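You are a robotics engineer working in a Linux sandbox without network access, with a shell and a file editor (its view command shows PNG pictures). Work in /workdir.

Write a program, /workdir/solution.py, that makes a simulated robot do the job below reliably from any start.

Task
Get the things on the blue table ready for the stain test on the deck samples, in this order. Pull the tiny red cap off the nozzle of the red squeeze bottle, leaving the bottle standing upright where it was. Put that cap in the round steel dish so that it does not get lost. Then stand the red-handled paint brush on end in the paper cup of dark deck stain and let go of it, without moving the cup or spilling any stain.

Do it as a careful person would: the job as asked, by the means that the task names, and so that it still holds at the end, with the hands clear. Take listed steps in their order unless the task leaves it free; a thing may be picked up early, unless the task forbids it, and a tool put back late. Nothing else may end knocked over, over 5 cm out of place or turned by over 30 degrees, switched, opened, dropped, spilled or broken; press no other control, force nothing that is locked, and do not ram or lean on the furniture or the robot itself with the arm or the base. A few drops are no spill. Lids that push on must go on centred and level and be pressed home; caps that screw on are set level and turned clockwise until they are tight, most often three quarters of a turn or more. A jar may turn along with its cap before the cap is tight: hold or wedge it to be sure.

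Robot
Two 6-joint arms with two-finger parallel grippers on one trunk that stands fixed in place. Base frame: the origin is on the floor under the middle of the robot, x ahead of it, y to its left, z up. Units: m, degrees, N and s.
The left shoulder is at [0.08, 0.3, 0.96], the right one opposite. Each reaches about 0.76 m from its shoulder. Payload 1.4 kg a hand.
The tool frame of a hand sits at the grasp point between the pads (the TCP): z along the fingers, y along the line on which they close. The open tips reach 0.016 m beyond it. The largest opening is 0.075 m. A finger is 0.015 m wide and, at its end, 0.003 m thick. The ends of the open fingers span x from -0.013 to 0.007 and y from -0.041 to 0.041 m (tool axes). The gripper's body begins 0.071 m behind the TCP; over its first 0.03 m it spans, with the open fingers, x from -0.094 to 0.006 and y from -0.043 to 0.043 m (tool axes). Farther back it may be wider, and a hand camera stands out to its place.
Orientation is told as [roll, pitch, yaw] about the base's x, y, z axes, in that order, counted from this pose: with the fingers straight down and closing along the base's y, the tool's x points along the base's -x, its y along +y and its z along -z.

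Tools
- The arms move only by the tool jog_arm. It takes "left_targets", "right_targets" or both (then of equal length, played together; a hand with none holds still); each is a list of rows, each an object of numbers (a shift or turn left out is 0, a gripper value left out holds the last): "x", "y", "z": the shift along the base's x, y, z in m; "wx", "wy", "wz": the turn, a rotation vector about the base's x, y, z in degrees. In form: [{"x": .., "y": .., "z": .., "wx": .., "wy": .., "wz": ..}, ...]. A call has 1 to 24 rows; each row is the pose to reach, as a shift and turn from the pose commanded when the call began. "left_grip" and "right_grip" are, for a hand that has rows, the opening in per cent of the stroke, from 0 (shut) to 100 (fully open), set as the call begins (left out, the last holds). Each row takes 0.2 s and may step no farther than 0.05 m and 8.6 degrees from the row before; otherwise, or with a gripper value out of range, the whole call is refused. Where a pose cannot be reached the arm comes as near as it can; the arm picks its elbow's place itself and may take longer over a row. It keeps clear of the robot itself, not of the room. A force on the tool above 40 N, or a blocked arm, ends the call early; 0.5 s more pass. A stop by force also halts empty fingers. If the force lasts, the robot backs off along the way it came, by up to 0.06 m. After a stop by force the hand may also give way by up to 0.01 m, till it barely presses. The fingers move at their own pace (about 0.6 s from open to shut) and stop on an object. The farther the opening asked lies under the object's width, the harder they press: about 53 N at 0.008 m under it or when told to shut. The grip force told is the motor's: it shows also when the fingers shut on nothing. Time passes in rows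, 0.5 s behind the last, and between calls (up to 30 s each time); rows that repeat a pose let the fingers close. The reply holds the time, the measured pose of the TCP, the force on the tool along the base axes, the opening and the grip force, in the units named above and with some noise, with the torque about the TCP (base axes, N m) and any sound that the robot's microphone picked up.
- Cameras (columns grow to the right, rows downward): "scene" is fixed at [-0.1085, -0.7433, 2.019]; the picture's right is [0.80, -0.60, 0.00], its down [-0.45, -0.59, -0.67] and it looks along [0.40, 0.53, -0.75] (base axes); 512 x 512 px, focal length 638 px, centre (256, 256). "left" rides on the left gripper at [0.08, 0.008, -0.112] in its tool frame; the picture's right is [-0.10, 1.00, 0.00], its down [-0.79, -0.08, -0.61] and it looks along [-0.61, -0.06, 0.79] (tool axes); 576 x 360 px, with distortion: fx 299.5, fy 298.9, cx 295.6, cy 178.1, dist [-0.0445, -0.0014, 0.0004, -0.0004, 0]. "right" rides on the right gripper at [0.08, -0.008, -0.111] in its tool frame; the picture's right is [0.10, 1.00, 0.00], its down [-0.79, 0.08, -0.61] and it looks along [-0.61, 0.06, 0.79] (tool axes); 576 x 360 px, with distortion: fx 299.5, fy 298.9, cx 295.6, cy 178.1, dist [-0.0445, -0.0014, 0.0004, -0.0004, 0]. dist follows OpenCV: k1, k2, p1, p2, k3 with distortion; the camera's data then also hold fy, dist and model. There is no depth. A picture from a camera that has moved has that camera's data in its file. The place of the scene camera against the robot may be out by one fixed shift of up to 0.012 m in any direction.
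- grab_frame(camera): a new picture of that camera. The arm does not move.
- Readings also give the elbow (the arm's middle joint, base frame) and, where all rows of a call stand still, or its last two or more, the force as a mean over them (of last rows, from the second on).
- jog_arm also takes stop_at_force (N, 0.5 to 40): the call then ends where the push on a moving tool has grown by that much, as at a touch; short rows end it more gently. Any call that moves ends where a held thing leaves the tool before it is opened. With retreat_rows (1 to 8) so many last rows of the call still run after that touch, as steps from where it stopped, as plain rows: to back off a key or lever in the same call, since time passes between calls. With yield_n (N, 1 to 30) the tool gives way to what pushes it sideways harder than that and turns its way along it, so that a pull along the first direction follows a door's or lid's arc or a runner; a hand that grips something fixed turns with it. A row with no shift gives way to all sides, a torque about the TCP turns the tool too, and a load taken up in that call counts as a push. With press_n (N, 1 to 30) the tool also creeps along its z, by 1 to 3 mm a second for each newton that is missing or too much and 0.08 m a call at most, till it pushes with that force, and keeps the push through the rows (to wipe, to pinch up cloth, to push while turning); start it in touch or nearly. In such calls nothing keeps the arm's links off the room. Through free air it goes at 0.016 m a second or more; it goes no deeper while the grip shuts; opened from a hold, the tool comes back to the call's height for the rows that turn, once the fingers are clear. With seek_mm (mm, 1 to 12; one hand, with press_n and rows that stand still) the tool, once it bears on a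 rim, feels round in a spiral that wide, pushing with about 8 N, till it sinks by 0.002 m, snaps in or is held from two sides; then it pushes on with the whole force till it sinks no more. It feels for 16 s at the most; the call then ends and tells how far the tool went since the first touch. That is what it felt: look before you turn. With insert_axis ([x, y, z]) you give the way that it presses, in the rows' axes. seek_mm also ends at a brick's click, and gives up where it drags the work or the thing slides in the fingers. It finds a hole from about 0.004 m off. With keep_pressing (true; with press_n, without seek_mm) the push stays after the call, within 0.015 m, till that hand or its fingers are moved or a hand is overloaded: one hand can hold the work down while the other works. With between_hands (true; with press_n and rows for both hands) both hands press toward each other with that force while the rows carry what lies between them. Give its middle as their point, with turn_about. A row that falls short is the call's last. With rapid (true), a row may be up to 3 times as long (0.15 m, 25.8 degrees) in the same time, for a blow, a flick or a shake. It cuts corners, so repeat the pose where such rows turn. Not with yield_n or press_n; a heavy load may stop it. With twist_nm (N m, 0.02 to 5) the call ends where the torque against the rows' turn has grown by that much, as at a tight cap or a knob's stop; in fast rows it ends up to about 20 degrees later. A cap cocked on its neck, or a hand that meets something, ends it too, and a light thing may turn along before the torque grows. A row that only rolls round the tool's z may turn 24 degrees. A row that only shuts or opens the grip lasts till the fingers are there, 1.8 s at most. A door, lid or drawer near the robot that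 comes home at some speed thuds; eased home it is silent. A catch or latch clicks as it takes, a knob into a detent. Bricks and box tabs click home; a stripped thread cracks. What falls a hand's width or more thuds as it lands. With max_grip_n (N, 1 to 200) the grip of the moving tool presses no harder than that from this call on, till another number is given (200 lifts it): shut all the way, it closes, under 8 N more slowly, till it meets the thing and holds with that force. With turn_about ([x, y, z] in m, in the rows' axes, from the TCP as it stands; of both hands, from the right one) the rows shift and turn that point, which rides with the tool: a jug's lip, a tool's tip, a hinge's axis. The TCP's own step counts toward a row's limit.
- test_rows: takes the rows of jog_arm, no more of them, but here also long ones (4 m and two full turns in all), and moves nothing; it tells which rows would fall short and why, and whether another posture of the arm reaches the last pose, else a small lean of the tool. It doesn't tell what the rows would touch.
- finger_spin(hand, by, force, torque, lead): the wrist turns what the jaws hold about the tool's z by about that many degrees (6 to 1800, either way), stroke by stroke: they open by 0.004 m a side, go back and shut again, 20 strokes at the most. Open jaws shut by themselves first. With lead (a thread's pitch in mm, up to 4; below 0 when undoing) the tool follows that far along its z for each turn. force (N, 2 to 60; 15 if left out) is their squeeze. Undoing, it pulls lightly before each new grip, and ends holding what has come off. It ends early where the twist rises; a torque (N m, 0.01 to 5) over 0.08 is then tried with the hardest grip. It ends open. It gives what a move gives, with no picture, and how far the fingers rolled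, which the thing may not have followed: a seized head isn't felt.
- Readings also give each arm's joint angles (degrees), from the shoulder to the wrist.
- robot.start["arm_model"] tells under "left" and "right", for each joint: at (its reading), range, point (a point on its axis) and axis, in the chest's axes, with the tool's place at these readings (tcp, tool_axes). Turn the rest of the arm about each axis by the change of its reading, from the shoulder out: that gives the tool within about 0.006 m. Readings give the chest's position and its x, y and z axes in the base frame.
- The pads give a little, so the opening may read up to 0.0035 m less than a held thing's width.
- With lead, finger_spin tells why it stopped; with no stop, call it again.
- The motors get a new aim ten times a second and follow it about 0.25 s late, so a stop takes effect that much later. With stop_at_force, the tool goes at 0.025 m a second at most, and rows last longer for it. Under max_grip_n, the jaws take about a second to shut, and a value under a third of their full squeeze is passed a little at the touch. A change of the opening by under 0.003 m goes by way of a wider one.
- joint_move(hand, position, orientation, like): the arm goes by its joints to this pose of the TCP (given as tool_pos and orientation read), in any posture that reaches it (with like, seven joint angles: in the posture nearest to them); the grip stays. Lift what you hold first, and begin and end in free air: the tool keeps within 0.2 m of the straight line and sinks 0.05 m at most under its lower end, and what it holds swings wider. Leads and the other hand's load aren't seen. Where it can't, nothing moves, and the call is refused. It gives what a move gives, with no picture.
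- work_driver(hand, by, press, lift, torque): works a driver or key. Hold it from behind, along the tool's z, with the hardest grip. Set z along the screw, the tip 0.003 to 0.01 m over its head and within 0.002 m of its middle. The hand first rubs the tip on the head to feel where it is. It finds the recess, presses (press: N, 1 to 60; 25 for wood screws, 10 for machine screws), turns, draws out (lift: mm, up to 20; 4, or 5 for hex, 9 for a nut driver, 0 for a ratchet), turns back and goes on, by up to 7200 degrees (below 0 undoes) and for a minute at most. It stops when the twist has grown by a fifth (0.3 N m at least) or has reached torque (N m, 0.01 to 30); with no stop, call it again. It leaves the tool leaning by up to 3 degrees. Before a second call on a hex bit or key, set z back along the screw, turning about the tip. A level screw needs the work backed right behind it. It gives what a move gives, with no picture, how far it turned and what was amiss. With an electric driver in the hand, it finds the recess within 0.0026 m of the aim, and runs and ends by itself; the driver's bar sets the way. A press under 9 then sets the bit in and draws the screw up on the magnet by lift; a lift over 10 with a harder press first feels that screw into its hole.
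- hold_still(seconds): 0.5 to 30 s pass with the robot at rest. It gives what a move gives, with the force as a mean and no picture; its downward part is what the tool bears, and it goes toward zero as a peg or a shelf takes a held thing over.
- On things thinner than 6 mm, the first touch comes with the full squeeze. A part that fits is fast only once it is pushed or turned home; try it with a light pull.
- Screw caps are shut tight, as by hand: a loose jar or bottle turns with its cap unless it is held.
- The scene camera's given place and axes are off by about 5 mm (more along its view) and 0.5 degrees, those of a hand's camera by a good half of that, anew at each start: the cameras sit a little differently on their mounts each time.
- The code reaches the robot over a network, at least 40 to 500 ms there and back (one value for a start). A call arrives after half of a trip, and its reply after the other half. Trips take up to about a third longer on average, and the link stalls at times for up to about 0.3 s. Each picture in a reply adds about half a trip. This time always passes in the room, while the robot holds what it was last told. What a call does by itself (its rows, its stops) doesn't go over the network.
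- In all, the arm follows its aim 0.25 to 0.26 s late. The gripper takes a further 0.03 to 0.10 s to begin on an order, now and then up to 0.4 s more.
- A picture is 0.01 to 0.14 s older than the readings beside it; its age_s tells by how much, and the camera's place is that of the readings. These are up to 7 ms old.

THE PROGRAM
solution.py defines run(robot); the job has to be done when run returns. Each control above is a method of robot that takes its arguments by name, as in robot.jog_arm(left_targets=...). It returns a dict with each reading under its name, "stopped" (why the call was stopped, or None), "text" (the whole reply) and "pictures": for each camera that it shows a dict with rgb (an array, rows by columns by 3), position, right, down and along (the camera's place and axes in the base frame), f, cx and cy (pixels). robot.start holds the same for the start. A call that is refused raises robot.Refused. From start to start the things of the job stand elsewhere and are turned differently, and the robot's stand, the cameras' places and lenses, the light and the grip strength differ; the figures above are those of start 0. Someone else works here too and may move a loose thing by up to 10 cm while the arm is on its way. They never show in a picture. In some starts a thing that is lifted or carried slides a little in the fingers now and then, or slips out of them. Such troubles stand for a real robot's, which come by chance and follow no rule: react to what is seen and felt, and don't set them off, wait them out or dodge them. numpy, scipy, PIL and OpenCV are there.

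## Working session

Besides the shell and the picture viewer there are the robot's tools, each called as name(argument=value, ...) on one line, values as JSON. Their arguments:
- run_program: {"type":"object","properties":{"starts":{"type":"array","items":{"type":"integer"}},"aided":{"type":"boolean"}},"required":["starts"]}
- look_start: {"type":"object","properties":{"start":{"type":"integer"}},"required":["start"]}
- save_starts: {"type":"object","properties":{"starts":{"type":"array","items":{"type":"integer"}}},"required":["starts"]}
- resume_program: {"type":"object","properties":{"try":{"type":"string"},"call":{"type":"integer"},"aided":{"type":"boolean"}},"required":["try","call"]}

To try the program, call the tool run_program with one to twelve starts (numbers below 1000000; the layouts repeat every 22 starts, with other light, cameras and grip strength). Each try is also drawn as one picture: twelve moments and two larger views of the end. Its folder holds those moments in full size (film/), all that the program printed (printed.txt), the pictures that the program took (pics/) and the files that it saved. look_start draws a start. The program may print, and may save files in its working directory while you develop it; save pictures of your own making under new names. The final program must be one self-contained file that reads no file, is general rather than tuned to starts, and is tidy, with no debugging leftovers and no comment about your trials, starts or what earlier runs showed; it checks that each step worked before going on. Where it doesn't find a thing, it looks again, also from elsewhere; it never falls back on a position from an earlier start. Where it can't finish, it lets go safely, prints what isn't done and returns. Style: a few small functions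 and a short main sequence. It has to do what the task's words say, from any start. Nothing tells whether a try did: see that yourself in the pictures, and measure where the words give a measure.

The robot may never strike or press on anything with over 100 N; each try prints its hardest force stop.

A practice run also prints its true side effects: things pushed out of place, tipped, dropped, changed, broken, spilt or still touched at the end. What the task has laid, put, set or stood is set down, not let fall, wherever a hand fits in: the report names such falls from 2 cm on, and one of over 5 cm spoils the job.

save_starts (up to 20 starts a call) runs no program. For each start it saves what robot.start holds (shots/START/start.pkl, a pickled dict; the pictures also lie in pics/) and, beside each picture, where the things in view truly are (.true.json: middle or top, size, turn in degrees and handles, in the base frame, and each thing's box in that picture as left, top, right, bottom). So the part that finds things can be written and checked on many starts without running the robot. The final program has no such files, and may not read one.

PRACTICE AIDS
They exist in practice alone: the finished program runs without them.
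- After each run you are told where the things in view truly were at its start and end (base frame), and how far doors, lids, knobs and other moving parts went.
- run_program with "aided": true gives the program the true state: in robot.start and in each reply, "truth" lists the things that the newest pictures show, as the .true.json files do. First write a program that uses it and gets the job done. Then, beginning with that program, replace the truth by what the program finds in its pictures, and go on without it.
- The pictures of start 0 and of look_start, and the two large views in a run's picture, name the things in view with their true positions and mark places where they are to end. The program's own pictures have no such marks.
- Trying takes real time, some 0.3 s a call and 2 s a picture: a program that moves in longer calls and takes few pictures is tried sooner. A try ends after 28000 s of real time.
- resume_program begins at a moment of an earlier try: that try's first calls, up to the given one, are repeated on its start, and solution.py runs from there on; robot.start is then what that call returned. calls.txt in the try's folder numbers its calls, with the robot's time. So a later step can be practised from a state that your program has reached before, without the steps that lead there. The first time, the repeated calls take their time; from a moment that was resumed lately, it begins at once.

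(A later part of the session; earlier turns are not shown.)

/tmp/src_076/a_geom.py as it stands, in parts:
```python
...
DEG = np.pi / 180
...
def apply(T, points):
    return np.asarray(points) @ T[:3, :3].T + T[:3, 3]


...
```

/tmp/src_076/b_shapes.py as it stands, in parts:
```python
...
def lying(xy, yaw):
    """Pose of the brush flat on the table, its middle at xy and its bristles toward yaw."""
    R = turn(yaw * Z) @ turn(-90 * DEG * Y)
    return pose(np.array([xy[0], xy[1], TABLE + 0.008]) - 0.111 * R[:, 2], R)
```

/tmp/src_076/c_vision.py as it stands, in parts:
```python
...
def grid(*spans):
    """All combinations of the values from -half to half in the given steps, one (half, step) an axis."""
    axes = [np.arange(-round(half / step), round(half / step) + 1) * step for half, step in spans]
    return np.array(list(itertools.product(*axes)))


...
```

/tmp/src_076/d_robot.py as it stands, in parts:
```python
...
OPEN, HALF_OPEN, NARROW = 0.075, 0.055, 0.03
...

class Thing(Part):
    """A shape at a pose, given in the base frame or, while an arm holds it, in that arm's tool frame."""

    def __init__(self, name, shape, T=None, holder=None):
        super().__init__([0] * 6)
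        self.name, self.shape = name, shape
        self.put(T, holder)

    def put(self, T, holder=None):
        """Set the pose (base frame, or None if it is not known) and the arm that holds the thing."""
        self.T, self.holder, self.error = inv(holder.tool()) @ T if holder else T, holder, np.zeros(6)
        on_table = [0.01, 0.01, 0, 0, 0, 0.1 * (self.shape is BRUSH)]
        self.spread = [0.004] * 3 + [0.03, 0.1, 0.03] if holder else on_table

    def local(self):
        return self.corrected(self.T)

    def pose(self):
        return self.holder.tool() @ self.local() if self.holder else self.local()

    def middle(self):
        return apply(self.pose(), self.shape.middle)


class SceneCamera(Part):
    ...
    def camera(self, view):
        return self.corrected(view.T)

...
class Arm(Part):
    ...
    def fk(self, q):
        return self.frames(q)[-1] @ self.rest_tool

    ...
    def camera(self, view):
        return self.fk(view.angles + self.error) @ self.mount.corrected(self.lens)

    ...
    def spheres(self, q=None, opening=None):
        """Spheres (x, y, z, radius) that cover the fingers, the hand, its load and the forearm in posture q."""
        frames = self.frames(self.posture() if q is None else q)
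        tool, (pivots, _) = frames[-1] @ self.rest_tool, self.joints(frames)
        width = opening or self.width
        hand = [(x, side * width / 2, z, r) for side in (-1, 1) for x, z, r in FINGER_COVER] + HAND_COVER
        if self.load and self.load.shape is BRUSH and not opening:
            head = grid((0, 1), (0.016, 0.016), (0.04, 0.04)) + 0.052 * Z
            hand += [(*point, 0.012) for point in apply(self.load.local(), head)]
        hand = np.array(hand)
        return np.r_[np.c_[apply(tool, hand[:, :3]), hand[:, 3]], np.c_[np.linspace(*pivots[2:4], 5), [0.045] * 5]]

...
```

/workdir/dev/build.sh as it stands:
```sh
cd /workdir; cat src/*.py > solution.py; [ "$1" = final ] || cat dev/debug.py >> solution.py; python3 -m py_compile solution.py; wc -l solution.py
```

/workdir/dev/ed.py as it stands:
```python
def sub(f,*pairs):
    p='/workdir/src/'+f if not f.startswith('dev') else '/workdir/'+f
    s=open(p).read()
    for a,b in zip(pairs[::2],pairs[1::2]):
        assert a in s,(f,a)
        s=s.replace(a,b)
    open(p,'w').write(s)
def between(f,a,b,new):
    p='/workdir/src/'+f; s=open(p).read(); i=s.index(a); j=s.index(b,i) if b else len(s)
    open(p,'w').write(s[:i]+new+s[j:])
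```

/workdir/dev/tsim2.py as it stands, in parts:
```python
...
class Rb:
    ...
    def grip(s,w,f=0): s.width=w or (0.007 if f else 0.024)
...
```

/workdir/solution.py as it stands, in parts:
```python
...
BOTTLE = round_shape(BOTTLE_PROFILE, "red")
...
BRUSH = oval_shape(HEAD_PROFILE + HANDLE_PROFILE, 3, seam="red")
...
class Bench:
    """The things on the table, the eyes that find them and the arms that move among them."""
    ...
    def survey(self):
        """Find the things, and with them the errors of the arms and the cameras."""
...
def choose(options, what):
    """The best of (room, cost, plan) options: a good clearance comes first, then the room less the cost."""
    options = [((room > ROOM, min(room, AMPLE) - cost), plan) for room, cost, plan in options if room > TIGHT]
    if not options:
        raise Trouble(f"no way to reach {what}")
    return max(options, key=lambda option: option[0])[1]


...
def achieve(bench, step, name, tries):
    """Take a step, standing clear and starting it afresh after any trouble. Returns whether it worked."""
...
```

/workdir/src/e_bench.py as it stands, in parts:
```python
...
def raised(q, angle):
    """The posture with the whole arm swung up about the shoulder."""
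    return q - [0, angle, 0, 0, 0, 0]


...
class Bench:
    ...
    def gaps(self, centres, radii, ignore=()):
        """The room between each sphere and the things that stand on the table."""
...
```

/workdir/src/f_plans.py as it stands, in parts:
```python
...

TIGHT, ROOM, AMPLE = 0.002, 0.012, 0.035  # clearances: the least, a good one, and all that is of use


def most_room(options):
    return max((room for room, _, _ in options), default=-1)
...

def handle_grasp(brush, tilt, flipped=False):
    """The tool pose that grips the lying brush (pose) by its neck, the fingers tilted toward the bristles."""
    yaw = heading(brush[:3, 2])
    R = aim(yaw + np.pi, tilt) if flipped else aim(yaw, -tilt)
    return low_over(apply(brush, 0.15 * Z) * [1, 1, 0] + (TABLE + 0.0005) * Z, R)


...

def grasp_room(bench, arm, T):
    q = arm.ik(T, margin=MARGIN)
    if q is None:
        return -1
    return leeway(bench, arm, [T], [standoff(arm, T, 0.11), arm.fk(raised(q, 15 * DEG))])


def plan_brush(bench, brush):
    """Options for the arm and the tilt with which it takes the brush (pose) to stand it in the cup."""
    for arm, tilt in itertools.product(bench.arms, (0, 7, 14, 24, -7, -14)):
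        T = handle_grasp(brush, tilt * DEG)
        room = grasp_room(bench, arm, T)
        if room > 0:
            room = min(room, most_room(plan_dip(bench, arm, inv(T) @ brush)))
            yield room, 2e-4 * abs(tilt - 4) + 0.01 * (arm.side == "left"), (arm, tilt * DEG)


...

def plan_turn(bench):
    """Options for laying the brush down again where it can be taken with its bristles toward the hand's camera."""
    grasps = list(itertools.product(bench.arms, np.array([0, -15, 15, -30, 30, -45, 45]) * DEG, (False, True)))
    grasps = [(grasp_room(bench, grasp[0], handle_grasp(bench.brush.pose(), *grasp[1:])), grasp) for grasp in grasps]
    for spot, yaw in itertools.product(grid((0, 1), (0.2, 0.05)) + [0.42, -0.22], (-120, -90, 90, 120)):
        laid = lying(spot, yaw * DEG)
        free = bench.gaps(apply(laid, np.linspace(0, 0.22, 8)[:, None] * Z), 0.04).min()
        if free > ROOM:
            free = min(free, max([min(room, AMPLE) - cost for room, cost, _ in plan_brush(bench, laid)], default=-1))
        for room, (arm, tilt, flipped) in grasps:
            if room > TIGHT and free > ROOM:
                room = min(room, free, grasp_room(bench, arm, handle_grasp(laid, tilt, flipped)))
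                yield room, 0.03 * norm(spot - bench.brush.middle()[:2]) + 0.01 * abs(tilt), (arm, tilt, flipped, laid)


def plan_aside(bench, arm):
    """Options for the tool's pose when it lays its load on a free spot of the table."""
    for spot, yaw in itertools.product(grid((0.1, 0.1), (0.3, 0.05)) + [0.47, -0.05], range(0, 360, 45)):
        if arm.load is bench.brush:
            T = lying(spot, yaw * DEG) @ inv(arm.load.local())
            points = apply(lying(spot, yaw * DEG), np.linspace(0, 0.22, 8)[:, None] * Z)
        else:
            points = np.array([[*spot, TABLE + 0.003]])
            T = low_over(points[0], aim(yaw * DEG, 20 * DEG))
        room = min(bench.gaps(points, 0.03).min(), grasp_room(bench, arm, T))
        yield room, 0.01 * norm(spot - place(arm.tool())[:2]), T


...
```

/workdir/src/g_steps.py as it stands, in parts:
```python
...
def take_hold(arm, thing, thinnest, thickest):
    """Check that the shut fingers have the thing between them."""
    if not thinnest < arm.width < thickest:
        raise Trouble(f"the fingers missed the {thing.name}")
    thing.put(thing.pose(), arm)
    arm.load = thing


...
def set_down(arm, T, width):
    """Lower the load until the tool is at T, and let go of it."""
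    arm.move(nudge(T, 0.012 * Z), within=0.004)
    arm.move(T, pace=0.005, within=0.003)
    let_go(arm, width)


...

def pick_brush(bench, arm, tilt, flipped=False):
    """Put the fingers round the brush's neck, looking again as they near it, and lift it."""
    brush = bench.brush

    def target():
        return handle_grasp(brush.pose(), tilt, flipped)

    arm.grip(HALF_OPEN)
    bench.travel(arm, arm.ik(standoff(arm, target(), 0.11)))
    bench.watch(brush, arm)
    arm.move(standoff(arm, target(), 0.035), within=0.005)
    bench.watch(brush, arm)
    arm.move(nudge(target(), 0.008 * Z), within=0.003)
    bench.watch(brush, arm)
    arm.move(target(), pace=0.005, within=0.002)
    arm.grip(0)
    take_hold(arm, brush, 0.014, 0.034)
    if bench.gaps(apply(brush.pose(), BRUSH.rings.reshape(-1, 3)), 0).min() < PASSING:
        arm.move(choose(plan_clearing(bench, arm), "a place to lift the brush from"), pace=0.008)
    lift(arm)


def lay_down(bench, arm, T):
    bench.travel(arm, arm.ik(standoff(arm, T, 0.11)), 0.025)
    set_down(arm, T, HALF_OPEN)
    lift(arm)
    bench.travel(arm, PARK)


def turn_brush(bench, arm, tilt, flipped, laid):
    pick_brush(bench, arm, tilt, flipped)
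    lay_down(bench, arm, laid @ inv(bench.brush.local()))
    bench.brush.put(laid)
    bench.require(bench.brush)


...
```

```bash
cd /workdir && python3 - <<'E'
import sys; sys.path.insert(0,'dev')
from ed import *
sub('d_robot.py','''            head = grid((0, 1), (0.016, 0.016), (0.04, 0.04)) + 0.052 * Z
            hand += [(*point, 0.012) for point in apply(self.load.local(), head)]
''','''            hand += [(*point, 0.012) for point in apply(self.load.local(), BRUSH_COVER)]
''','''

class Thing(Part):''','''BRUSH_COVER = [(0, y, z) for y in (-0.016, 0, 0.016) for z in (0.012, 0.052, 0.092)] + [(0, 0, 0.185), (0, 0, 0.21)]


class Thing(Part):''')
sub('f_plans.py','''def handle_grasp(brush, tilt, flipped=False):
    """The tool pose that grips the lying brush (pose) by its neck, the fingers tilted toward the bristles."""
''','''def brush_grasp(brush, tilt, flipped=False, at=NECK):
    """The tool pose that grips the lying brush (pose) at a place along it, the fingers tilted toward the bristles."""
''','apply(brush, 0.15 * Z) * [1, 1, 0]','apply(brush, at * Z) * [1, 1, 0]',
'''all that is of use
''','''all that is of use
NECK, FERRULE = 0.15, 0.075  # where the brush may be gripped, counted from its tip
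OPENINGS = {NECK: HALF_OPEN, FERRULE: OPEN}
''',
'''def grasp_room(bench, arm, T):''','''def grasp_room(bench, arm, T, opening=HALF_OPEN):''',
'''arm.fk(raised(q, 15 * DEG))])''','''arm.fk(raised(q, 15 * DEG))], opening=opening)''',
'''T = handle_grasp(brush, tilt * DEG)''','''T = brush_grasp(brush, tilt * DEG)''')
between('f_plans.py','def plan_turn(bench):','def plan_aside','''def plan_turn(bench):
    """Options for laying the brush down again where it can be taken with its bristles toward the hand's camera."""

    def room_at(brush, arm, tilt, flipped, at):
        return grasp_room(bench, arm, brush_grasp(brush, tilt, flipped, at), OPENINGS[at])

    grasps = itertools.product(bench.arms, np.array([0, -15, 15, -30, 30, -45, 45]) * DEG, (False, True), OPENINGS)
    grasps = [(room_at(bench.brush.pose(), *grasp), grasp) for grasp in grasps]
    for spot, yaw in itertools.product(grid((0, 1), (0.2, 0.05)) + [0.42, -0.22], (-120, -90, 90, 120)):
        laid = lying(spot, yaw * DEG)
        free = bench.gaps(apply(laid, np.linspace(0, 0.22, 8)[:, None] * Z), 0.04).min()
        if free > ROOM:
            free = min(free, max([min(room, AMPLE) - cost for room, cost, _ in plan_brush(bench, laid)], default=-1))
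        for room, grasp in grasps:
            if room > TIGHT and free > ROOM:
                cost = 0.03 * norm(spot - bench.brush.middle()[:2]) + 0.01 * abs(grasp[1]) + 0.3 * (NECK - grasp[3])
                yield min(room, free, room_at(laid, *grasp)), cost, (laid, *grasp)


''')
sub('g_steps.py','''def pick_brush(bench, arm, tilt, flipped=False):
    """Put the fingers round the brush's neck, looking again as they near it, and lift it."""''','''def pick_brush(bench, arm, tilt, flipped=False, at=NECK):
    """Put the fingers round the brush, looking again as they near it, and lift it."""''',
'''handle_grasp(brush.pose(), tilt, flipped)

    arm.grip(HALF_OPEN)''','''brush_grasp(brush.pose(), tilt, flipped, at)

    arm.grip(OPENINGS[at])''',
'take_hold(arm, brush, 0.014, 0.034)','take_hold(arm, brush, 0.014, OPENINGS[at] - 0.02)',
'''    set_down(arm, T, HALF_OPEN)''','''    set_down(arm, T, min(arm.width + 0.03, OPEN))''',
'''def turn_brush(bench, arm, tilt, flipped, laid):
    pick_brush(bench, arm, tilt, flipped)''','''def turn_brush(bench, laid, arm, *grasp):
    pick_brush(bench, arm, *grasp)''')
E
grep -n "handle_grasp" src/*; sh dev/build.sh; awk 'length>120' src/*.py; grep -n -B2 -A3 "^BRUSH_COVER" src/d_robot.py
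cat runs/0[5-7]*/printed.txt | sed 's/at call [0-9]*: //' | cut -c1-110 | sort | uniq -c | sort -rn | head -30
(time timeout 560 python3 dev/tsim2.py /workdir/src 3) 2>&1 | cut -c1-330
```

```text
1316 solution.py
6-FINGER_SPHERES = 2 * len(FINGER_COVER)
7-HAND_COVER = [(-0.044, 0, -0.11, 0.055), (-0.044, 0, -0.165, 0.05), (0.08, 0, -0.112, 0.026), (0.04, 0, -0.125, 0.02)]
8:BRUSH_COVER = [(0, y, z) for y in (-0.016, 0, 0.016) for z in (0.012, 0.052, 0.092)] + [(0, 0, 0.185), (0, 0, 0.21)]
9-
10-
11-class Thing(Part):
     58 All done.
     13 Could not yet put the cap in the dish: the cap slipped out of the fingers.
     13 Could not yet put the cap in the dish: the cap is not where the left hand looks for it.
     10 Could not yet stand the brush in the cup: the brush has been moved.
      8 Could not yet stand the brush in the cup: the brush slipped out of the fingers.
      8 Could not yet put: no way to reach the cap.
      6 Could not yet put the cap in the dish: the cap was not found.
      5 Not done: put the cap in the dish, stand the brush in the cup.
      5 Could not yet put the cap in the dish: the fingers missed the cap.
      4 False
      4 Could not yet pull the cap off the bottle: the cap did not come off.
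      3 Could not yet put: the fingers missed the cap.
      2 True
      1 {'stopped': None, 'clock': 112.6, 'right_tool_pos': [0.4186, -0.0387, 0.9557], 'right_orientation': [-3.4, -12
      1 start [0.5398, -0.3171, 0.919] 0.0234 57.8
      1 start [0.5164, -0.3314, 0.9174] 0.0287 57.8
      1 practice drop at [0.63 0.24 1.12]
      1 practice drop at [0.58 0.08 1.13]
      1 practice drop at [0.57 0.12 1.13]
      1 practice drop at [0.54 0.1  1.13]
      1 practice drop at [0.53 0.13 1.13]
      1 practice drop at [0.5  0.19 1.13]
      1 practice drop at [0.5  0.17 1.12]
      1 practice drop at [0.5  0.14 1.13]
      1 practice drop at [0.47 0.22 1.13]
      1 practice drop at [0.42 0.2  1.12]
      1 practice drop at [ 0.59 -0.09  1.13]
      1 practice drop at [ 0.49 -0.17  1.13]
      1 moved [0.4 1.  6.4] [0.5 1.1 0.1] lead [-6.4  2.4 65.6] [-4.6 -8.3 -0.1]  0.0071
      1 moved [0.3 0.7 1.8] [0.3 0.7 0.1] lead [-3.7  1.2 38.2] [-2.6 -4.7 -0.1]  0.0071
(3, 1, False, {'over': 0.082, 'high': 0.0, 'room': 0.036, 'rows': 2.759, 'cap': 0.0, 'across': 0.053, 'lift': 1.0}, ['Could not yet : no way to reach the brush.', 'Could not yet : no way to reach the brush.'])
(14, 3, False, {'over': 0.082, 'high': 0.0, 'room': 0.034, 'rows': 2.492, 'cap': 0.0, 'across': 0.034, 'lift': 1.0}, ['Could not yet : no way to reach the brush.', 'Could not yet : no way to reach the brush.'])
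(20, 3, False, {'over': 0.082, 'high': 0.0, 'room': 0.033, 'rows': 2.862, 'cap': 0.0, 'across': 0.039, 'lift': 1.0}, ['Could not yet : no way to reach the brush.', 'Could not yet : no way to reach the brush.'])
over [0.082 0.082 0.082 0.082 0.082]
high [1.189 1.191 1.211 1.232 1.239]
room [0.025 0.026 0.028 0.028 0.036]
rows [2.492  5.2942 6.302  7.4834 7.887 ]
cap [1.151 1.152 1.153 1.153 1.153]
across [0.022 0.025 0.028 0.028 0.053]
lift [0.017  0.025  0.0345 0.1228 1.    ]
81 84

real	4m17.342s
user	8m27.903s
sys	0m0.452s
```

```bash
cd /workdir && sed -n 66,80p runs/076_start170/calls.txt; cat > dev/hook_resume_brush.py <<'E'

def _run(robot):
    pics = {side: robot.grab_frame(camera=side)["pictures"][side] for side in ("left", "right")}
    robot.start = dict(robot.start, pictures=pics)
    bench = Bench(robot); bench.bottle.shape = BOTTLE
    bench.survey()
    print("brush at", bench.brush.middle().round(3).tolist())
    print(achieve(bench, stand_brush, "stand", 4))
E
sh dev/build.sh; cat dev/hook_resume_brush.py >> solution.py
```

```text
66 96.6 s jog_arm
67 96.8 s grab_frame
68 97.0 s grab_frame
69 99.1 s jog_arm
70 99.2 s grab_frame
71 99.5 s grab_frame
72 101.9 s jog_arm
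73 107.4 s jog_arm
74 107.5 s grab_frame
75 107.9 s grab_frame
76 110.0 s jog_arm
77 115.3 s jog_arm
78 115.5 s grab_frame
79 115.7 s grab_frame
80 117.8 s jog_arm
1316 solution.py
```

resume_program(try="076_start177", call=70)

```text
start 177: the program ran to its end; ended at 194 s after 71 calls; force stops 0; side effects: none; picture: runs/078_start177/film.png
truly, at the start (base frame, m): red squeeze bottle middle [0.579, 0.17, 1.006], turned -95.0 degrees; nozzle cap middle [0.579, 0.17, 1.119], turned -95.0 degrees; steel parts dish middle [0.37, 0.238, 0.921], turned -93.0 degrees; paint brush middle [0.447, 0.004, 0.908], turned -38.0 degrees; cup of deck stain middle [0.518, -0.217, 0.956], turned -170.0 degrees
truly, at the end (base frame, m): red squeeze bottle middle [0.579, 0.17, 1.006], turned -95.0 degrees; steel parts dish middle [0.37, 0.238, 0.921], turned -93.0 degrees; paint brush middle [0.547, -0.212, 1.01], turned -171.0 degrees; stain cup top [0.518, -0.217, 0.905], turned -170.0 degrees; cup of deck stain middle [0.518, -0.217, 0.956], turned -170.0 degrees
brush at [0.443, -0.09, 0.908]
True
```

resume_program(try="076_start170", call=74)

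```text
start 170: the program ran to its end; ended at 206 s after 71 calls; force stops 0; side effects: none; picture: runs/079_start170/film.png
truly, at the start (base frame, m): red squeeze bottle middle [0.571, -0.044, 1.006], turned 48.0 degrees; nozzle cap middle [0.571, -0.044, 1.119], turned 48.0 degrees; steel parts dish middle [0.372, 0.109, 0.921], turned -35.0 degrees; paint brush middle [0.362, -0.164, 0.908], turned -86.0 degrees; cup of deck stain middle [0.492, -0.307, 0.956], turned -48.0 degrees
truly, at the end (base frame, m): red squeeze bottle middle [0.571, -0.044, 1.006], turned 48.0 degrees; nozzle cap middle [0.375, 0.107, 0.92], turned 67.0 degrees; steel parts dish middle [0.372, 0.109, 0.921], turned -35.0 degrees; paint brush middle [0.521, -0.307, 1.01], turned -179.0 degrees; stain cup top [0.492, -0.307, 0.905], turned -49.0 degrees; cup of deck stain middle [0.492, -0.307, 0.956], turned -49.0 degrees
brush at [0.452, -0.157, 0.908]
True
```

```bash
cd /workdir && grep -n "pick_brush" runs/078_start177/trace.txt | cut -c1-200
```

```text
16:24 stand_brush/fetch_brush/pick_brush right grip 0.055 0.055 0.0
17:28 stand_brush/fetch_brush/pick_brush/watch/locate ['brush'] [[1.0], [0.88]] d [[0.1, -0.1, 0.0]] [-1.4  0.8 -0.4  1.7  2.   0.6]
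18:29 stand_brush/fetch_brush/pick_brush right calls 1 miss [-1.8  0.5  2. ] [-0.4 -0.1  0.3] F [-2.4, -1.8, -0.7] t 146.4 w 0.055
19:31 stand_brush/fetch_brush/pick_brush/watch/locate ['brush'] [[0.96], [0.84]] d [[0.0, 0.0, 0.0]] [-1.6  0.7 -0.7  1.6  1.4  0.3]
20:32 stand_brush/fetch_brush/pick_brush right calls 1 miss [1.5 0.9 2. ] [0.4 0.  0.4] F [-0.4, 0.5, 1.9] t 148.0 w 0.055
21:34 stand_brush/fetch_brush/pick_brush/watch/locate ['brush'] [[0.92], [0.78]] d [[0.1, -0.1, 0.0]] [-1.8  0.6 -0.7  1.6  0.7  0. ]
22:35 stand_brush/fetch_brush/pick_brush right calls 1 miss [ 0.6 -0.4 -1.1] [0.2 0.4 0.2] F [-0.3, 0.5, 2.4] t 149.3 w 0.055
23:36 stand_brush/fetch_brush/pick_brush right grip 0 0.025 54.7
24:37 stand_brush/fetch_brush/pick_brush right calls 1 miss [-0.5 -3.2 -4.3] [-0.4  0.5  0.1] F [-6.1, -8.1, -3.5] t 152.7 w 0.025
```

```bash
cd /workdir && cat > dev/hook_ferrule.py <<'E'

def _run(robot):
    bench = Bench(robot)
    bench.survey()
    plan = choose([o for o in plan_turn(bench) if o[2][4] == FERRULE], "ferrule")
    print("turn", plan[1].side, round(plan[2] / DEG), plan[3], apply(plan[0], BRUSH.middle).round(3).tolist())
    print(achieve(bench, lambda b: turn_brush(b, *plan), "turn", 1), bench.brush.middle().round(3).tolist())
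    print(achieve(bench, stand_brush, "stand", 4))
E
sh dev/build.sh; cat dev/hook_ferrule.py >> solution.py
```

```text
1316 solution.py
```

run_program(starts=[3,6,20,14,1,12])

```text
start 3: the program ran to its end; ended at 160 s after 97 calls; force stops 0; side effects: none; picture: runs/080_start3/film.png
truly, at the start (base frame, m): red squeeze bottle middle [0.665, 0.147, 1.006], turned -76.0 degrees; steel parts dish middle [0.512, 0.15, 0.921], turned -69.0 degrees; paint brush middle [0.403, -0.072, 0.908], turned -114.0 degrees; stain cup top [0.552, -0.142, 0.905], turned 77.0 degrees
truly, at the end (base frame, m): red squeeze bottle middle [0.665, 0.147, 1.006], turned -76.0 degrees; steel parts dish middle [0.512, 0.15, 0.921], turned -69.0 degrees; paint brush middle [0.58, -0.133, 1.01], turned -162.0 degrees; stain cup top [0.552, -0.142, 0.905], turned 77.0 degrees; cup of deck stain middle [0.552, -0.142, 0.956], turned 77.0 degrees; red can cap middle [0.808, 0.162, 1.082], turned -165.0 degrees
turn right 0 False [0.42, -0.216, 0.908]
True [0.422, -0.213, 0.908]
True

start 6: the program ran to its end; ended at 142 s after 103 calls; force stops 0; side effects: none; picture: runs/080_start6/film.png
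truly, at the start (base frame, m): red squeeze bottle middle [0.747, -0.036, 1.006], turned -109.0 degrees; nozzle cap middle [0.747, -0.036, 1.119], turned -109.0 degrees; steel parts dish middle [0.471, 0.036, 0.921], turned -150.0 degrees; paint brush middle [0.431, -0.15, 0.908], turned -159.0 degrees; stain cup top [0.564, -0.356, 0.905], turned -120.0 degrees; cup of deck stain middle [0.564, -0.356, 0.956], turned -120.0 degrees
truly, at the end (base frame, m): red squeeze bottle middle [0.747, -0.036, 1.006], turned -109.0 degrees; nozzle cap middle [0.747, -0.036, 1.119], turned -109.0 degrees; steel parts dish middle [0.471, 0.036, 0.921], turned -150.0 degrees; paint brush middle [0.594, -0.359, 1.009], turned 175.0 degrees; stain cup top [0.564, -0.356, 0.905], turned -120.0 degrees; cup of deck stain middle [0.564, -0.356, 0.956], turned -120.0 degrees
turn right 0 False [0.422, -0.174, 0.908]
at call 26: Could not yet turn: the brush has been moved.
False [0.467, -0.068, 0.908]
True

start 20: the program ran to its end; ended at 207 s after 126 calls; force stops 0; side effects: none; picture: runs/080_start20/film.png
truly, at the start (base frame, m): red squeeze bottle middle [0.672, 0.127, 1.006], turned -27.0 degrees; nozzle cap middle [0.672, 0.127, 1.119], turned -27.0 degrees; steel parts dish middle [0.521, 0.153, 0.921], turned -101.0 degrees; paint brush middle [0.468, -0.027, 0.908], turned 176.0 degrees; stain cup top [0.542, -0.187, 0.905], turned 88.0 degrees; cup of deck stain middle [0.542, -0.187, 0.956], turned 88.0 degrees
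truly, at the end (base frame, m): red squeeze bottle middle [0.672, 0.127, 1.006], turned -27.0 degrees; nozzle cap middle [0.672, 0.127, 1.119], turned -27.0 degrees; steel parts dish middle [0.521, 0.153, 0.921], turned -101.0 degrees; paint brush middle [0.57, -0.179, 1.01], turned -164.0 degrees; stain cup top [0.542, -0.187, 0.905], turned 88.0 degrees; cup of deck stain middle [0.542, -0.187, 0.956], turned 88.0 degrees
turn right -15 False [0.422, -0.324, 0.908]
True [0.42, -0.325, 0.908]
True

start 14: the program ran to its end; ended at 167 s after 94 calls; force stops 0; side effects: none; picture: runs/080_start14/film.png
truly, at the start (base frame, m): red squeeze bottle middle [0.652, -0.12, 1.006], turned 26.0 degrees; steel parts dish middle [0.417, 0.129, 0.921], turned -141.0 degrees; paint brush middle [0.512, -0.285, 0.908], turned 24.0 degrees; cup of deck stain middle [0.582, -0.429, 0.956], turned -145.0 degrees
truly, at the end (base frame, m): red squeeze bottle middle [0.652, -0.12, 1.006], turned 26.0 degrees; steel parts dish middle [0.417, 0.129, 0.921], turned -141.0 degrees; paint brush middle [0.61, -0.436, 1.01], turned 165.0 degrees; stain cup top [0.582, -0.429, 0.905], turned -146.0 degrees; cup of deck stain middle [0.582, -0.429, 0.956], turned -146.0 degrees
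truly, parts that move: stain remover spray trigger turns from 0 (shut) to 20 (open) degrees: -0 at the start, -0 to -0 on the way, -0 at the end
turn right 15 True [0.42, -0.266, 0.908]
True [0.423, -0.268, 0.908]
True

start 1: the program ran to its end; ended at 170 s after 97 calls; force stops 0; side effects: none; picture: runs/080_start1/film.png
truly, at the start (base frame, m): red squeeze bottle middle [0.579, 0.17, 1.006], turned -95.0 degrees; nozzle cap middle [0.579, 0.17, 1.119], turned -95.0 degrees; steel parts dish middle [0.37, 0.238, 0.921], turned -93.0 degrees; paint brush middle [0.447, 0.004, 0.908], turned -38.0 degrees; cup of deck stain middle [0.518, -0.217, 0.956], turned -170.0 degrees
truly, at the end (base frame, m): red squeeze bottle middle [0.579, 0.17, 1.006], turned -95.0 degrees; nozzle cap middle [0.579, 0.17, 1.119], turned -95.0 degrees; steel parts dish middle [0.37, 0.238, 0.921], turned -93.0 degrees; paint brush middle [0.547, -0.213, 1.01], turned -172.0 degrees; stain cup top [0.518, -0.217, 0.905], turned -170.0 degrees; cup of deck stain middle [0.518, -0.217, 0.956], turned -170.0 degrees
turn right 15 False [0.422, -0.024, 0.908]
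True [0.424, -0.025, 0.908]
True

start 12: the program ran to its end; ended at 147 s after 101 calls; force stops 0; side effects: none; picture: runs/080_start12/film.png
truly, at the start (base frame, m): red squeeze bottle middle [0.654, 0.133, 1.006], turned -92.0 degrees; steel parts dish middle [0.455, 0.199, 0.921], turned -87.0 degrees; paint brush middle [0.43, -0.055, 0.908], turned 110.0 degrees; cup of deck stain middle [0.686, -0.322, 0.956], turned -122.0 degrees
truly, at the end (base frame, m): red squeeze bottle middle [0.654, 0.133, 1.006], turned -92.0 degrees; steel parts dish middle [0.455, 0.199, 0.921], turned -87.0 degrees; paint brush middle [0.716, -0.325, 1.009], turned 175.0 degrees; stain cup top [0.686, -0.322, 0.905], turned -122.0 degrees; cup of deck stain middle [0.686, -0.322, 0.956], turned -122.0 degrees
truly, parts that move: stain remover spray trigger turns from 0 (shut) to 20 (open) degrees: -0 at the start, -0 to -0 on the way, -0 at the end
turn right 0 False [0.422, -0.074, 0.908]
True [0.424, -0.073, 0.908]
True
```

```bash
cd /workdir && sh dev/build.sh final && awk 'length>120' solution.py; md5sum solution.py; cp solution.py /tmp/solution_081.py; rm -rf /tmp/src_081; cp -r src /tmp/src_081; tail -5 solution.py; diff /tmp/solution_076.py solution.py | grep -c '^[<>]'; cat dev/check.py
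```

```text
1253 solution.py
381322549e50ebc0e1d2b0fb8159d69b  solution.py
    while steps and achieve(bench, *steps[0], tries=10):
        steps.pop(0)
    achieve(bench, stand_clear, "clear the hands", tries=2)
    achieve(bench, put_loads_aside, "lay down what is held", tries=2)
    print("Not done: " + ", ".join(name for _, name in steps) + "." if steps else "All done.")
69
# check.py 'runs/0NN_*' : per run, the last hand-camera picture that looks straight at the dish, and the last film frame
import sys,glob,json,cv2,numpy as np,re
sys.path.insert(0,'/workdir')
tiles=[];ends=[]
dishes=json.loads(sys.argv[2])
for d in sorted(glob.glob(sys.argv[1])):
    s=int(d.split('start')[1]); c=np.r_[dishes[str(s%22)],0.917]; best=None
    for j in sorted(glob.glob(d+'/pics/*_left.json')+glob.glob(d+'/pics/*_right.json')):
        p=json.load(open(j)); v=c-np.array(p['position']); z=v@np.array(p['along'])
        if z<=0: continue
        u=np.array([v@np.array(p['right']),v@np.array(p['down'])])/z*p['f']+[p['cx'],p['cy']]
        if np.linalg.norm(v)<0.27 and abs(u[0]-295)<70 and 10<u[1]<140: best=j,u
    im=cv2.imread(best[0][:-4]+'png')[:200,150:440].copy(); cv2.putText(im,f'{s} {best[0].split("/")[-1][:-5]}',(3,192),0,.5,(0,255,255),1); tiles.append(im)
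    e=cv2.imread(sorted(glob.glob(d+'/film/*.png'))[-1]); e=cv2.resize(e,(400,400*e.shape[0]//e.shape[1]),interpolation=cv2.INTER_AREA); cv2.putText(e,str(s),(3,16),0,.6,(0,255,255),2); ends.append(e)
def sheet(t,n):
    t=t+[t[0]*0]*(-len(t)%n); return np.vstack([np.hstack(t[i:i+n]) for i in range(0,len(t),n)])
cv2.imwrite('dev/s.png',sheet(tiles,4)); cv2.imwrite('dev/s.jpg',sheet(ends,4))
```

run_program(starts=[182,183,184,186,187,188,189,190,191,192,193,194])

```text
start 182: the program ran to its end; ended at 250 s after 159 calls; force stops 0; side effects: none; picture: runs/081_start182/film.png
truly, at the start (base frame, m): red squeeze bottle middle [0.747, -0.036, 1.006], turned -109.0 degrees; nozzle cap middle [0.747, -0.036, 1.119], turned -109.0 degrees; steel parts dish middle [0.471, 0.036, 0.921], turned -150.0 degrees; paint brush middle [0.431, -0.15, 0.908], turned -159.0 degrees; stain cup top [0.564, -0.356, 0.905], turned -120.0 degrees; cup of deck stain middle [0.564, -0.356, 0.956], turned -120.0 degrees
truly, at the end (base frame, m): red squeeze bottle middle [0.747, -0.035, 1.006], turned -109.0 degrees; nozzle cap middle [0.464, 0.038, 0.918], turned 26.0 degrees; steel parts dish middle [0.471, 0.036, 0.921], turned -150.0 degrees; paint brush middle [0.594, -0.358, 1.009], turned 176.0 degrees; stain cup top [0.564, -0.356, 0.905], turned -120.0 degrees
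truly, parts that move: drill direction switch slides from 0 (shut) to 6 (open) mm: 0 at the start, 0 to 0 on the way, 0 at the end; drill trigger slides from 0 (shut) to 8 (open) mm: -0 at the start, -0 to -0 on the way, -0 at the end; drill clutch ring turns from 0 (shut) to 330 (open) degrees: 210 at the start, 210 to 210 on the way, 210 at the end; drill chuck turns from 0 (shut) to 360 (open) degrees: 0 at the start, 0 to 0 on the way, 0 at the end
Could not yet stand the brush in the cup: the brush has been moved.
All done.

start 183: the program ran to its end; ended at 169 s after 117 calls; force stops 0; side effects: none; picture: runs/081_start183/film.png
truly, at the start (base frame, m): red squeeze bottle middle [0.698, 0.028, 1.006], turned 141.0 degrees; nozzle cap middle [0.698, 0.028, 1.119], turned 141.0 degrees; steel parts dish middle [0.392, 0.229, 0.921], turned 80.0 degrees; paint brush middle [0.468, -0.124, 0.908], turned -33.0 degrees; cup of deck stain middle [0.565, -0.3, 0.956], turned 87.0 degrees
truly, at the end (base frame, m): red squeeze bottle middle [0.698, 0.028, 1.006], turned 141.0 degrees; steel parts dish middle [0.392, 0.229, 0.921], turned 80.0 degrees; paint brush middle [0.595, -0.299, 1.01], turned -178.0 degrees; stain cup top [0.565, -0.3, 0.905], turned 87.0 degrees
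truly, parts that move: drill direction switch slides from 0 (shut) to 6 (open) mm: 0 at the start, 0 to 0 on the way, 0 at the end; drill clutch ring turns from 0 (shut) to 330 (open) degrees: 210 at the start, 210 to 210 on the way, 210 at the end; drill trigger slides from 0 (shut) to 8 (open) mm: -0 at the start, -0 to -0 on the way, -0 at the end; drill chuck turns from 0 (shut) to 360 (open) degrees: 0 at the start, 0 to 0 on the way, 0 at the end; stain remover spray trigger turns from 0 (shut) to 20 (open) degrees: -0 at the start, -0 to -0 on the way, -0 at the end
All done.

start 184: the program ran to its end; ended at 230 s after 150 calls; force stops 0; side effects: none; picture: runs/081_start184/film.png
truly, at the start (base frame, m): red squeeze bottle middle [0.679, 0.071, 1.006], turned -134.0 degrees; nozzle cap middle [0.679, 0.071, 1.119], turned -134.0 degrees; steel parts dish middle [0.433, 0.167, 0.921], turned -10.0 degrees; paint brush middle [0.494, -0.077, 0.908], turned -151.0 degrees; cup of deck stain middle [0.56, -0.338, 0.956], turned 126.0 degrees
truly, at the end (base frame, m): red squeeze bottle middle [0.679, 0.071, 1.006], turned -134.0 degrees; steel parts dish middle [0.433, 0.167, 0.921], turned -9.0 degrees; paint brush middle [0.589, -0.341, 1.01], turned 174.0 degrees; stain cup top [0.56, -0.338, 0.905], turned 126.0 degrees
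truly, parts that move: drill chuck turns from 0 (shut) to 360 (open) degrees: 0 at the start, 0 to 0 on the way, 0 at the end; drill clutch ring turns from 0 (shut) to 330 (open) degrees: 210 at the start, 210 to 210 on the way, 210 at the end; drill direction switch slides from 0 (shut) to 6 (open) mm: 0 at the start, 0 to 0 on the way, 0 at the end; drill trigger slides from 0 (shut) to 8 (open) mm: -0 at the start, -0 to -0 on the way, -0 at the end
Could not yet stand the brush in the cup: the brush has been moved.
All done.

start 186: the program ran to its end; ended at 146 s after 120 calls; force stops 0; side effects: none; picture: runs/081_start186/film.png
truly, at the start (base frame, m): red squeeze bottle middle [0.704, 0.296, 1.006], turned -103.0 degrees; nozzle cap middle [0.704, 0.296, 1.119], turned -103.0 degrees; steel parts dish middle [0.525, 0.231, 0.921], turned 172.0 degrees; paint brush middle [0.377, -0.138, 0.908], turned 105.0 degrees; stain cup top [0.578, -0.197, 0.905], turned -7.0 degrees; cup of deck stain middle [0.578, -0.197, 0.956], turned -7.0 degrees
truly, at the end (base frame, m): red squeeze bottle middle [0.704, 0.296, 1.006], turned -103.0 degrees; steel parts dish middle [0.525, 0.231, 0.921], turned 172.0 degrees; paint brush middle [0.61, -0.198, 1.009], turned -173.0 degrees; stain cup top [0.58, -0.202, 0.905], turned -7.0 degrees
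truly, parts that move: drill chuck turns from 0 (shut) to 360 (open) degrees: 0 at the start, 0 to 0 on the way, 0 at the end; drill direction switch slides from 0 (shut) to 6 (open) mm: 0 at the start, 0 to 0 on the way, 0 at the end; drill clutch ring turns from 0 (shut) to 330 (open) degrees: 210 at the start, 210 to 210 on the way, 210 at the end; drill trigger slides from 0 (shut) to 8 (open) mm: -0 at the start, -0 to -0 on the way, -0 at the end
All done.

start 187: the program ran to its end; ended at 169 s after 132 calls; force stops 0; side effects: none; picture: runs/081_start187/film.png
truly, at the start (base frame, m): red squeeze bottle middle [0.801, 0.212, 1.006], turned -88.0 degrees; steel parts dish middle [0.42, 0.071, 0.921], turned -146.0 degrees; paint brush middle [0.508, -0.166, 0.908], turned -144.0 degrees; cup of deck stain middle [0.697, -0.241, 0.956], turned -149.0 degrees
truly, at the end (base frame, m): red squeeze bottle middle [0.801, 0.212, 0.995]; steel parts dish middle [0.42, 0.071, 0.921], turned -146.0 degrees; paint brush middle [0.726, -0.237, 1.01], turned -171.0 degrees; stain cup top [0.697, -0.241, 0.905], turned -149.0 degrees
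truly, parts that move: drill chuck turns from 0 (shut) to 360 (open) degrees: 0 at the start, 0 to 0 on the way, 0 at the end; drill clutch ring turns from 0 (shut) to 330 (open) degrees: 210 at the start, 210 to 210 on the way, 210 at the end; drill direction switch slides from 0 (shut) to 6 (open) mm: 0 at the start, 0 to 0 on the way, 0 at the end; stain remover spray trigger turns from 0 (shut) to 20 (open) degrees: -0 at the start, -0 to -0 on the way, -0 at the end
Could not yet stand the brush in the cup: the brush has been moved.
All done.

start 188: the program ran to its end; ended at 159 s after 111 calls; force stops 0; side effects: none; picture: runs/081_start188/film.png
truly, at the start (base frame, m): red squeeze bottle middle [0.654, 0.133, 1.006], turned -92.0 degrees; steel parts dish middle [0.455, 0.199, 0.921], turned -87.0 degrees; paint brush middle [0.43, -0.055, 0.908], turned 110.0 degrees; cup of deck stain middle [0.686, -0.322, 0.956], turned -122.0 degrees
truly, at the end (base frame, m): red squeeze bottle middle [0.654, 0.133, 1.006], turned -92.0 degrees; steel parts dish middle [0.455, 0.199, 0.921], turned -87.0 degrees; paint brush middle [0.716, -0.324, 1.009], turned 176.0 degrees; stain cup top [0.686, -0.322, 0.905], turned -122.0 degrees
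truly, parts that move: drill chuck turns from 0 (shut) to 360 (open) degrees: 0 at the start, 0 to 0 on the way, 0 at the end; drill clutch ring turns from 0 (shut) to 330 (open) degrees: 210 at the start, 210 to 210 on the way, 210 at the end; drill direction switch slides from 0 (shut) to 6 (open) mm: 0 at the start, 0 to 0 on the way, 0 at the end; drill trigger slides from 0 (shut) to 8 (open) mm: -0 at the start, -0 to -0 on the way, -0 at the end; stain remover spray trigger turns from 0 (shut) to 20 (open) degrees: -0 at the start, -0 to -0 on the way, -0 at the end
All done.

start 189: the program ran to its end; ended at 169 s after 112 calls; force stops 0; side effects: none; picture: runs/081_start189/film.png
truly, at the start (base frame, m): red squeeze bottle middle [0.649, 0.181, 1.006], turned 60.0 degrees; nozzle cap middle [0.649, 0.181, 1.119], turned 60.0 degrees; steel parts dish middle [0.469, 0.203, 0.921], turned 161.0 degrees; paint brush middle [0.351, -0.191, 0.908], turned -85.0 degrees; stain cup top [0.505, -0.269, 0.905], turned 36.0 degrees; cup of deck stain middle [0.505, -0.269, 0.956], turned 36.0 degrees
truly, at the end (base frame, m): red squeeze bottle middle [0.649, 0.181, 1.006], turned 60.0 degrees; nozzle cap middle [0.487, 0.198, 0.918], turned 78.0 degrees; steel parts dish middle [0.469, 0.203, 0.921], turned 161.0 degrees; paint brush middle [0.534, -0.265, 1.01], turned -171.0 degrees; stain cup top [0.505, -0.269, 0.905], turned 36.0 degrees; cup of deck stain middle [0.505, -0.269, 0.956], turned 36.0 degrees
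truly, parts that move: drill chuck turns from 0 (shut) to 360 (open) degrees: 0 at the start, 0 to 0 on the way, 0 at the end; drill clutch ring turns from 0 (shut) to 330 (open) degrees: 210 at the start, 210 to 210 on the way, 210 at the end; drill direction switch slides from 0 (shut) to 6 (open) mm: 0 at the start, 0 to 0 on the way, 0 at the end; drill trigger slides from 0 (shut) to 8 (open) mm: -0 at the start, -0 to -0 on the way, -0 at the end
All done.

start 190: the program ran to its end; ended at 224 s after 160 calls; force stops 0; side effects: none; picture: runs/081_start190/film.png
truly, at the start (base frame, m): red squeeze bottle middle [0.652, -0.12, 1.006], turned 26.0 degrees; nozzle cap middle [0.652, -0.12, 1.119], turned 26.0 degrees; steel parts dish middle [0.417, 0.129, 0.921], turned -141.0 degrees; paint brush middle [0.512, -0.285, 0.908], turned 24.0 degrees; stain cup top [0.582, -0.429, 0.905], turned -145.0 degrees; cup of deck stain middle [0.582, -0.429, 0.956], turned -145.0 degrees
truly, at the end (base frame, m): red squeeze bottle middle [0.652, -0.12, 1.006], turned 26.0 degrees; nozzle cap middle [0.414, 0.126, 0.918], turned -177.0 degrees; steel parts dish middle [0.417, 0.129, 0.921], turned -141.0 degrees; paint brush middle [0.611, -0.434, 1.01], turned 171.0 degrees; stain cup top [0.582, -0.429, 0.905], turned -146.0 degrees
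truly, parts that move: drill direction switch slides from 0 (shut) to 6 (open) mm: 0 at the start, 0 to 0 on the way, 0 at the end; drill clutch ring turns from 0 (shut) to 330 (open) degrees: 210 at the start, 210 to 210 on the way, 210 at the end; drill trigger slides from 0 (shut) to 8 (open) mm: -0 at the start, -0 to -0 on the way, -0 at the end; drill chuck turns from 0 (shut) to 360 (open) degrees: 0 at the start, 0 to 0 on the way, 0 at the end; stain remover spray trigger turns from 0 (shut) to 20 (open) degrees: -0 at the start, -0 to -0 on the way, -0 at the end
Could not yet stand the brush in the cup: the brush has been moved.
All done.

start 191: the program ran to its end; ended at 240 s after 174 calls; force stops 0; side effects: none; picture: runs/081_start191/film.png
truly, at the start (base frame, m): red squeeze bottle middle [0.673, 0.089, 1.006], turned 10.0 degrees; nozzle cap middle [0.673, 0.089, 1.119], turned 10.0 degrees; steel parts dish middle [0.388, 0.155, 0.921], turned -145.0 degrees; paint brush middle [0.393, -0.118, 0.908], turned 70.0 degrees
truly, at the end (base frame, m): red squeeze bottle middle [0.673, 0.089, 1.006], turned 10.0 degrees; steel parts dish middle [0.388, 0.155, 0.921], turned -145.0 degrees; paint brush middle [0.659, -0.219, 1.01], turned -168.0 degrees; stain cup top [0.63, -0.225, 0.905], turned 18.0 degrees
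truly, parts that move: drill chuck turns from 0 (shut) to 360 (open) degrees: 0 at the start, 0 to 0 on the way, 0 at the end; drill clutch ring turns from 0 (shut) to 330 (open) degrees: 210 at the start, 210 to 210 on the way, 210 at the end; drill direction switch slides from 0 (shut) to 6 (open) mm: 0 at the start, 0 to 0 on the way, 0 at the end; drill trigger slides from 0 (shut) to 8 (open) mm: -0 at the start, -0 to -0 on the way, -0 at the end
Could not yet stand the brush in the cup: the brush slipped out of the fingers.
All done.

start 192: the program ran to its end; ended at 210 s after 153 calls; force stops 0; side effects: none; picture: runs/081_start192/film.png
truly, at the start (base frame, m): red squeeze bottle middle [0.571, -0.044, 1.006], turned 48.0 degrees; nozzle cap middle [0.571, -0.044, 1.119], turned 48.0 degrees; steel parts dish middle [0.372, 0.109, 0.921], turned -35.0 degrees; paint brush middle [0.362, -0.164, 0.908], turned -86.0 degrees; cup of deck stain middle [0.492, -0.307, 0.956], turned -48.0 degrees
truly, at the end (base frame, m): red squeeze bottle middle [0.571, -0.044, 1.006], turned 48.0 degrees; steel parts dish middle [0.372, 0.109, 0.921], turned -35.0 degrees; paint brush middle [0.521, -0.306, 1.01], turned -179.0 degrees; stain cup top [0.492, -0.307, 0.905], turned -49.0 degrees; cup of deck stain middle [0.492, -0.307, 0.956], turned -49.0 degrees
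truly, parts that move: drill direction switch slides from 0 (shut) to 6 (open) mm: 0 at the start, 0 to 0 on the way, 0 at the end; drill clutch ring turns from 0 (shut) to 330 (open) degrees: 210 at the start, 210 to 210 on the way, 210 at the end; drill chuck turns from 0 (shut) to 360 (open) degrees: 0 at the start, 0 to 0 on the way, 0 at the end; drill trigger slides from 0 (shut) to 8 (open) mm: -0 at the start, -0 to -0 on the way, -0 at the end
Could not yet stand the brush in the cup: the brush slipped out of the fingers.
Could not yet stand the brush in the cup: the left arm was stopped: stopped in row 1 (right hand): the held thing left the tool; the commanded pose is now the measured one.
All done.

start 193: the program ran to its end; ended at 177 s after 132 calls; force stops 0; side effects: none; picture: runs/081_start193/film.png
truly, at the start (base frame, m): red squeeze bottle middle [0.659, 0.153, 1.006], turned 84.0 degrees; steel parts dish middle [0.484, 0.243, 0.921], turned 171.0 degrees; paint brush middle [0.363, -0.18, 0.908], turned 73.0 degrees; cup of deck stain middle [0.598, -0.227, 0.956], turned -161.0 degrees
truly, at the end (base frame, m): red squeeze bottle middle [0.659, 0.153, 1.006], turned 84.0 degrees; steel parts dish middle [0.484, 0.243, 0.921], turned 171.0 degrees; paint brush middle [0.628, -0.223, 1.009], turned -173.0 degrees; stain cup top [0.598, -0.227, 0.905], turned -161.0 degrees
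truly, parts that move: drill chuck turns from 0 (shut) to 360 (open) degrees: 0 at the start, 0 to 0 on the way, 0 at the end; drill clutch ring turns from 0 (shut) to 330 (open) degrees: 210 at the start, 210 to 210 on the way, 210 at the end; drill direction switch slides from 0 (shut) to 6 (open) mm: 0 at the start, 0 to 0 on the way, 0 at the end; drill trigger slides from 0 (shut) to 8 (open) mm: -0 at the start, -0 to -0 on the way, -0 at the end; stain remover spray trigger turns from 0 (shut) to 20 (open) degrees: -0 at the start, -0 to -0 on the way, -0 at the end
All done.

start 194: the program ran to its end; ended at 201 s after 114 calls; force stops 0; side effects: none; picture: runs/081_start194/film.png
truly, at the start (base frame, m): red squeeze bottle middle [0.659, 0.111, 1.006], turned -74.0 degrees; steel parts dish middle [0.364, 0.124, 0.921], turned 97.0 degrees; paint brush middle [0.426, -0.161, 0.908], turned -163.0 degrees; stain cup top [0.641, -0.239, 0.905], turned 68.0 degrees
truly, at the end (base frame, m): red squeeze bottle middle [0.659, 0.111, 1.006], turned -74.0 degrees; steel parts dish middle [0.364, 0.124, 0.921], turned 97.0 degrees; paint brush middle [0.67, -0.235, 1.01], turned -171.0 degrees; stain cup top [0.641, -0.239, 0.905], turned 68.0 degrees
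truly, parts that move: drill chuck turns from 0 (shut) to 360 (open) degrees: 0 at the start, 0 to 0 on the way, 0 at the end; drill clutch ring turns from 0 (shut) to 330 (open) degrees: 210 at the start, 210 to 210 on the way, 210 at the end; drill trigger slides from 0 (shut) to 8 (open) mm: -0 at the start, -0 to -0 on the way, -0 at the end; drill direction switch slides from 0 (shut) to 6 (open) mm: 0 at the start, 0 to 0 on the way, 0 at the end; stain remover spray trigger turns from 0 (shut) to 20 (open) degrees: -0 at the start, -0 to -0 on the way, -0 at the end
All done.
```

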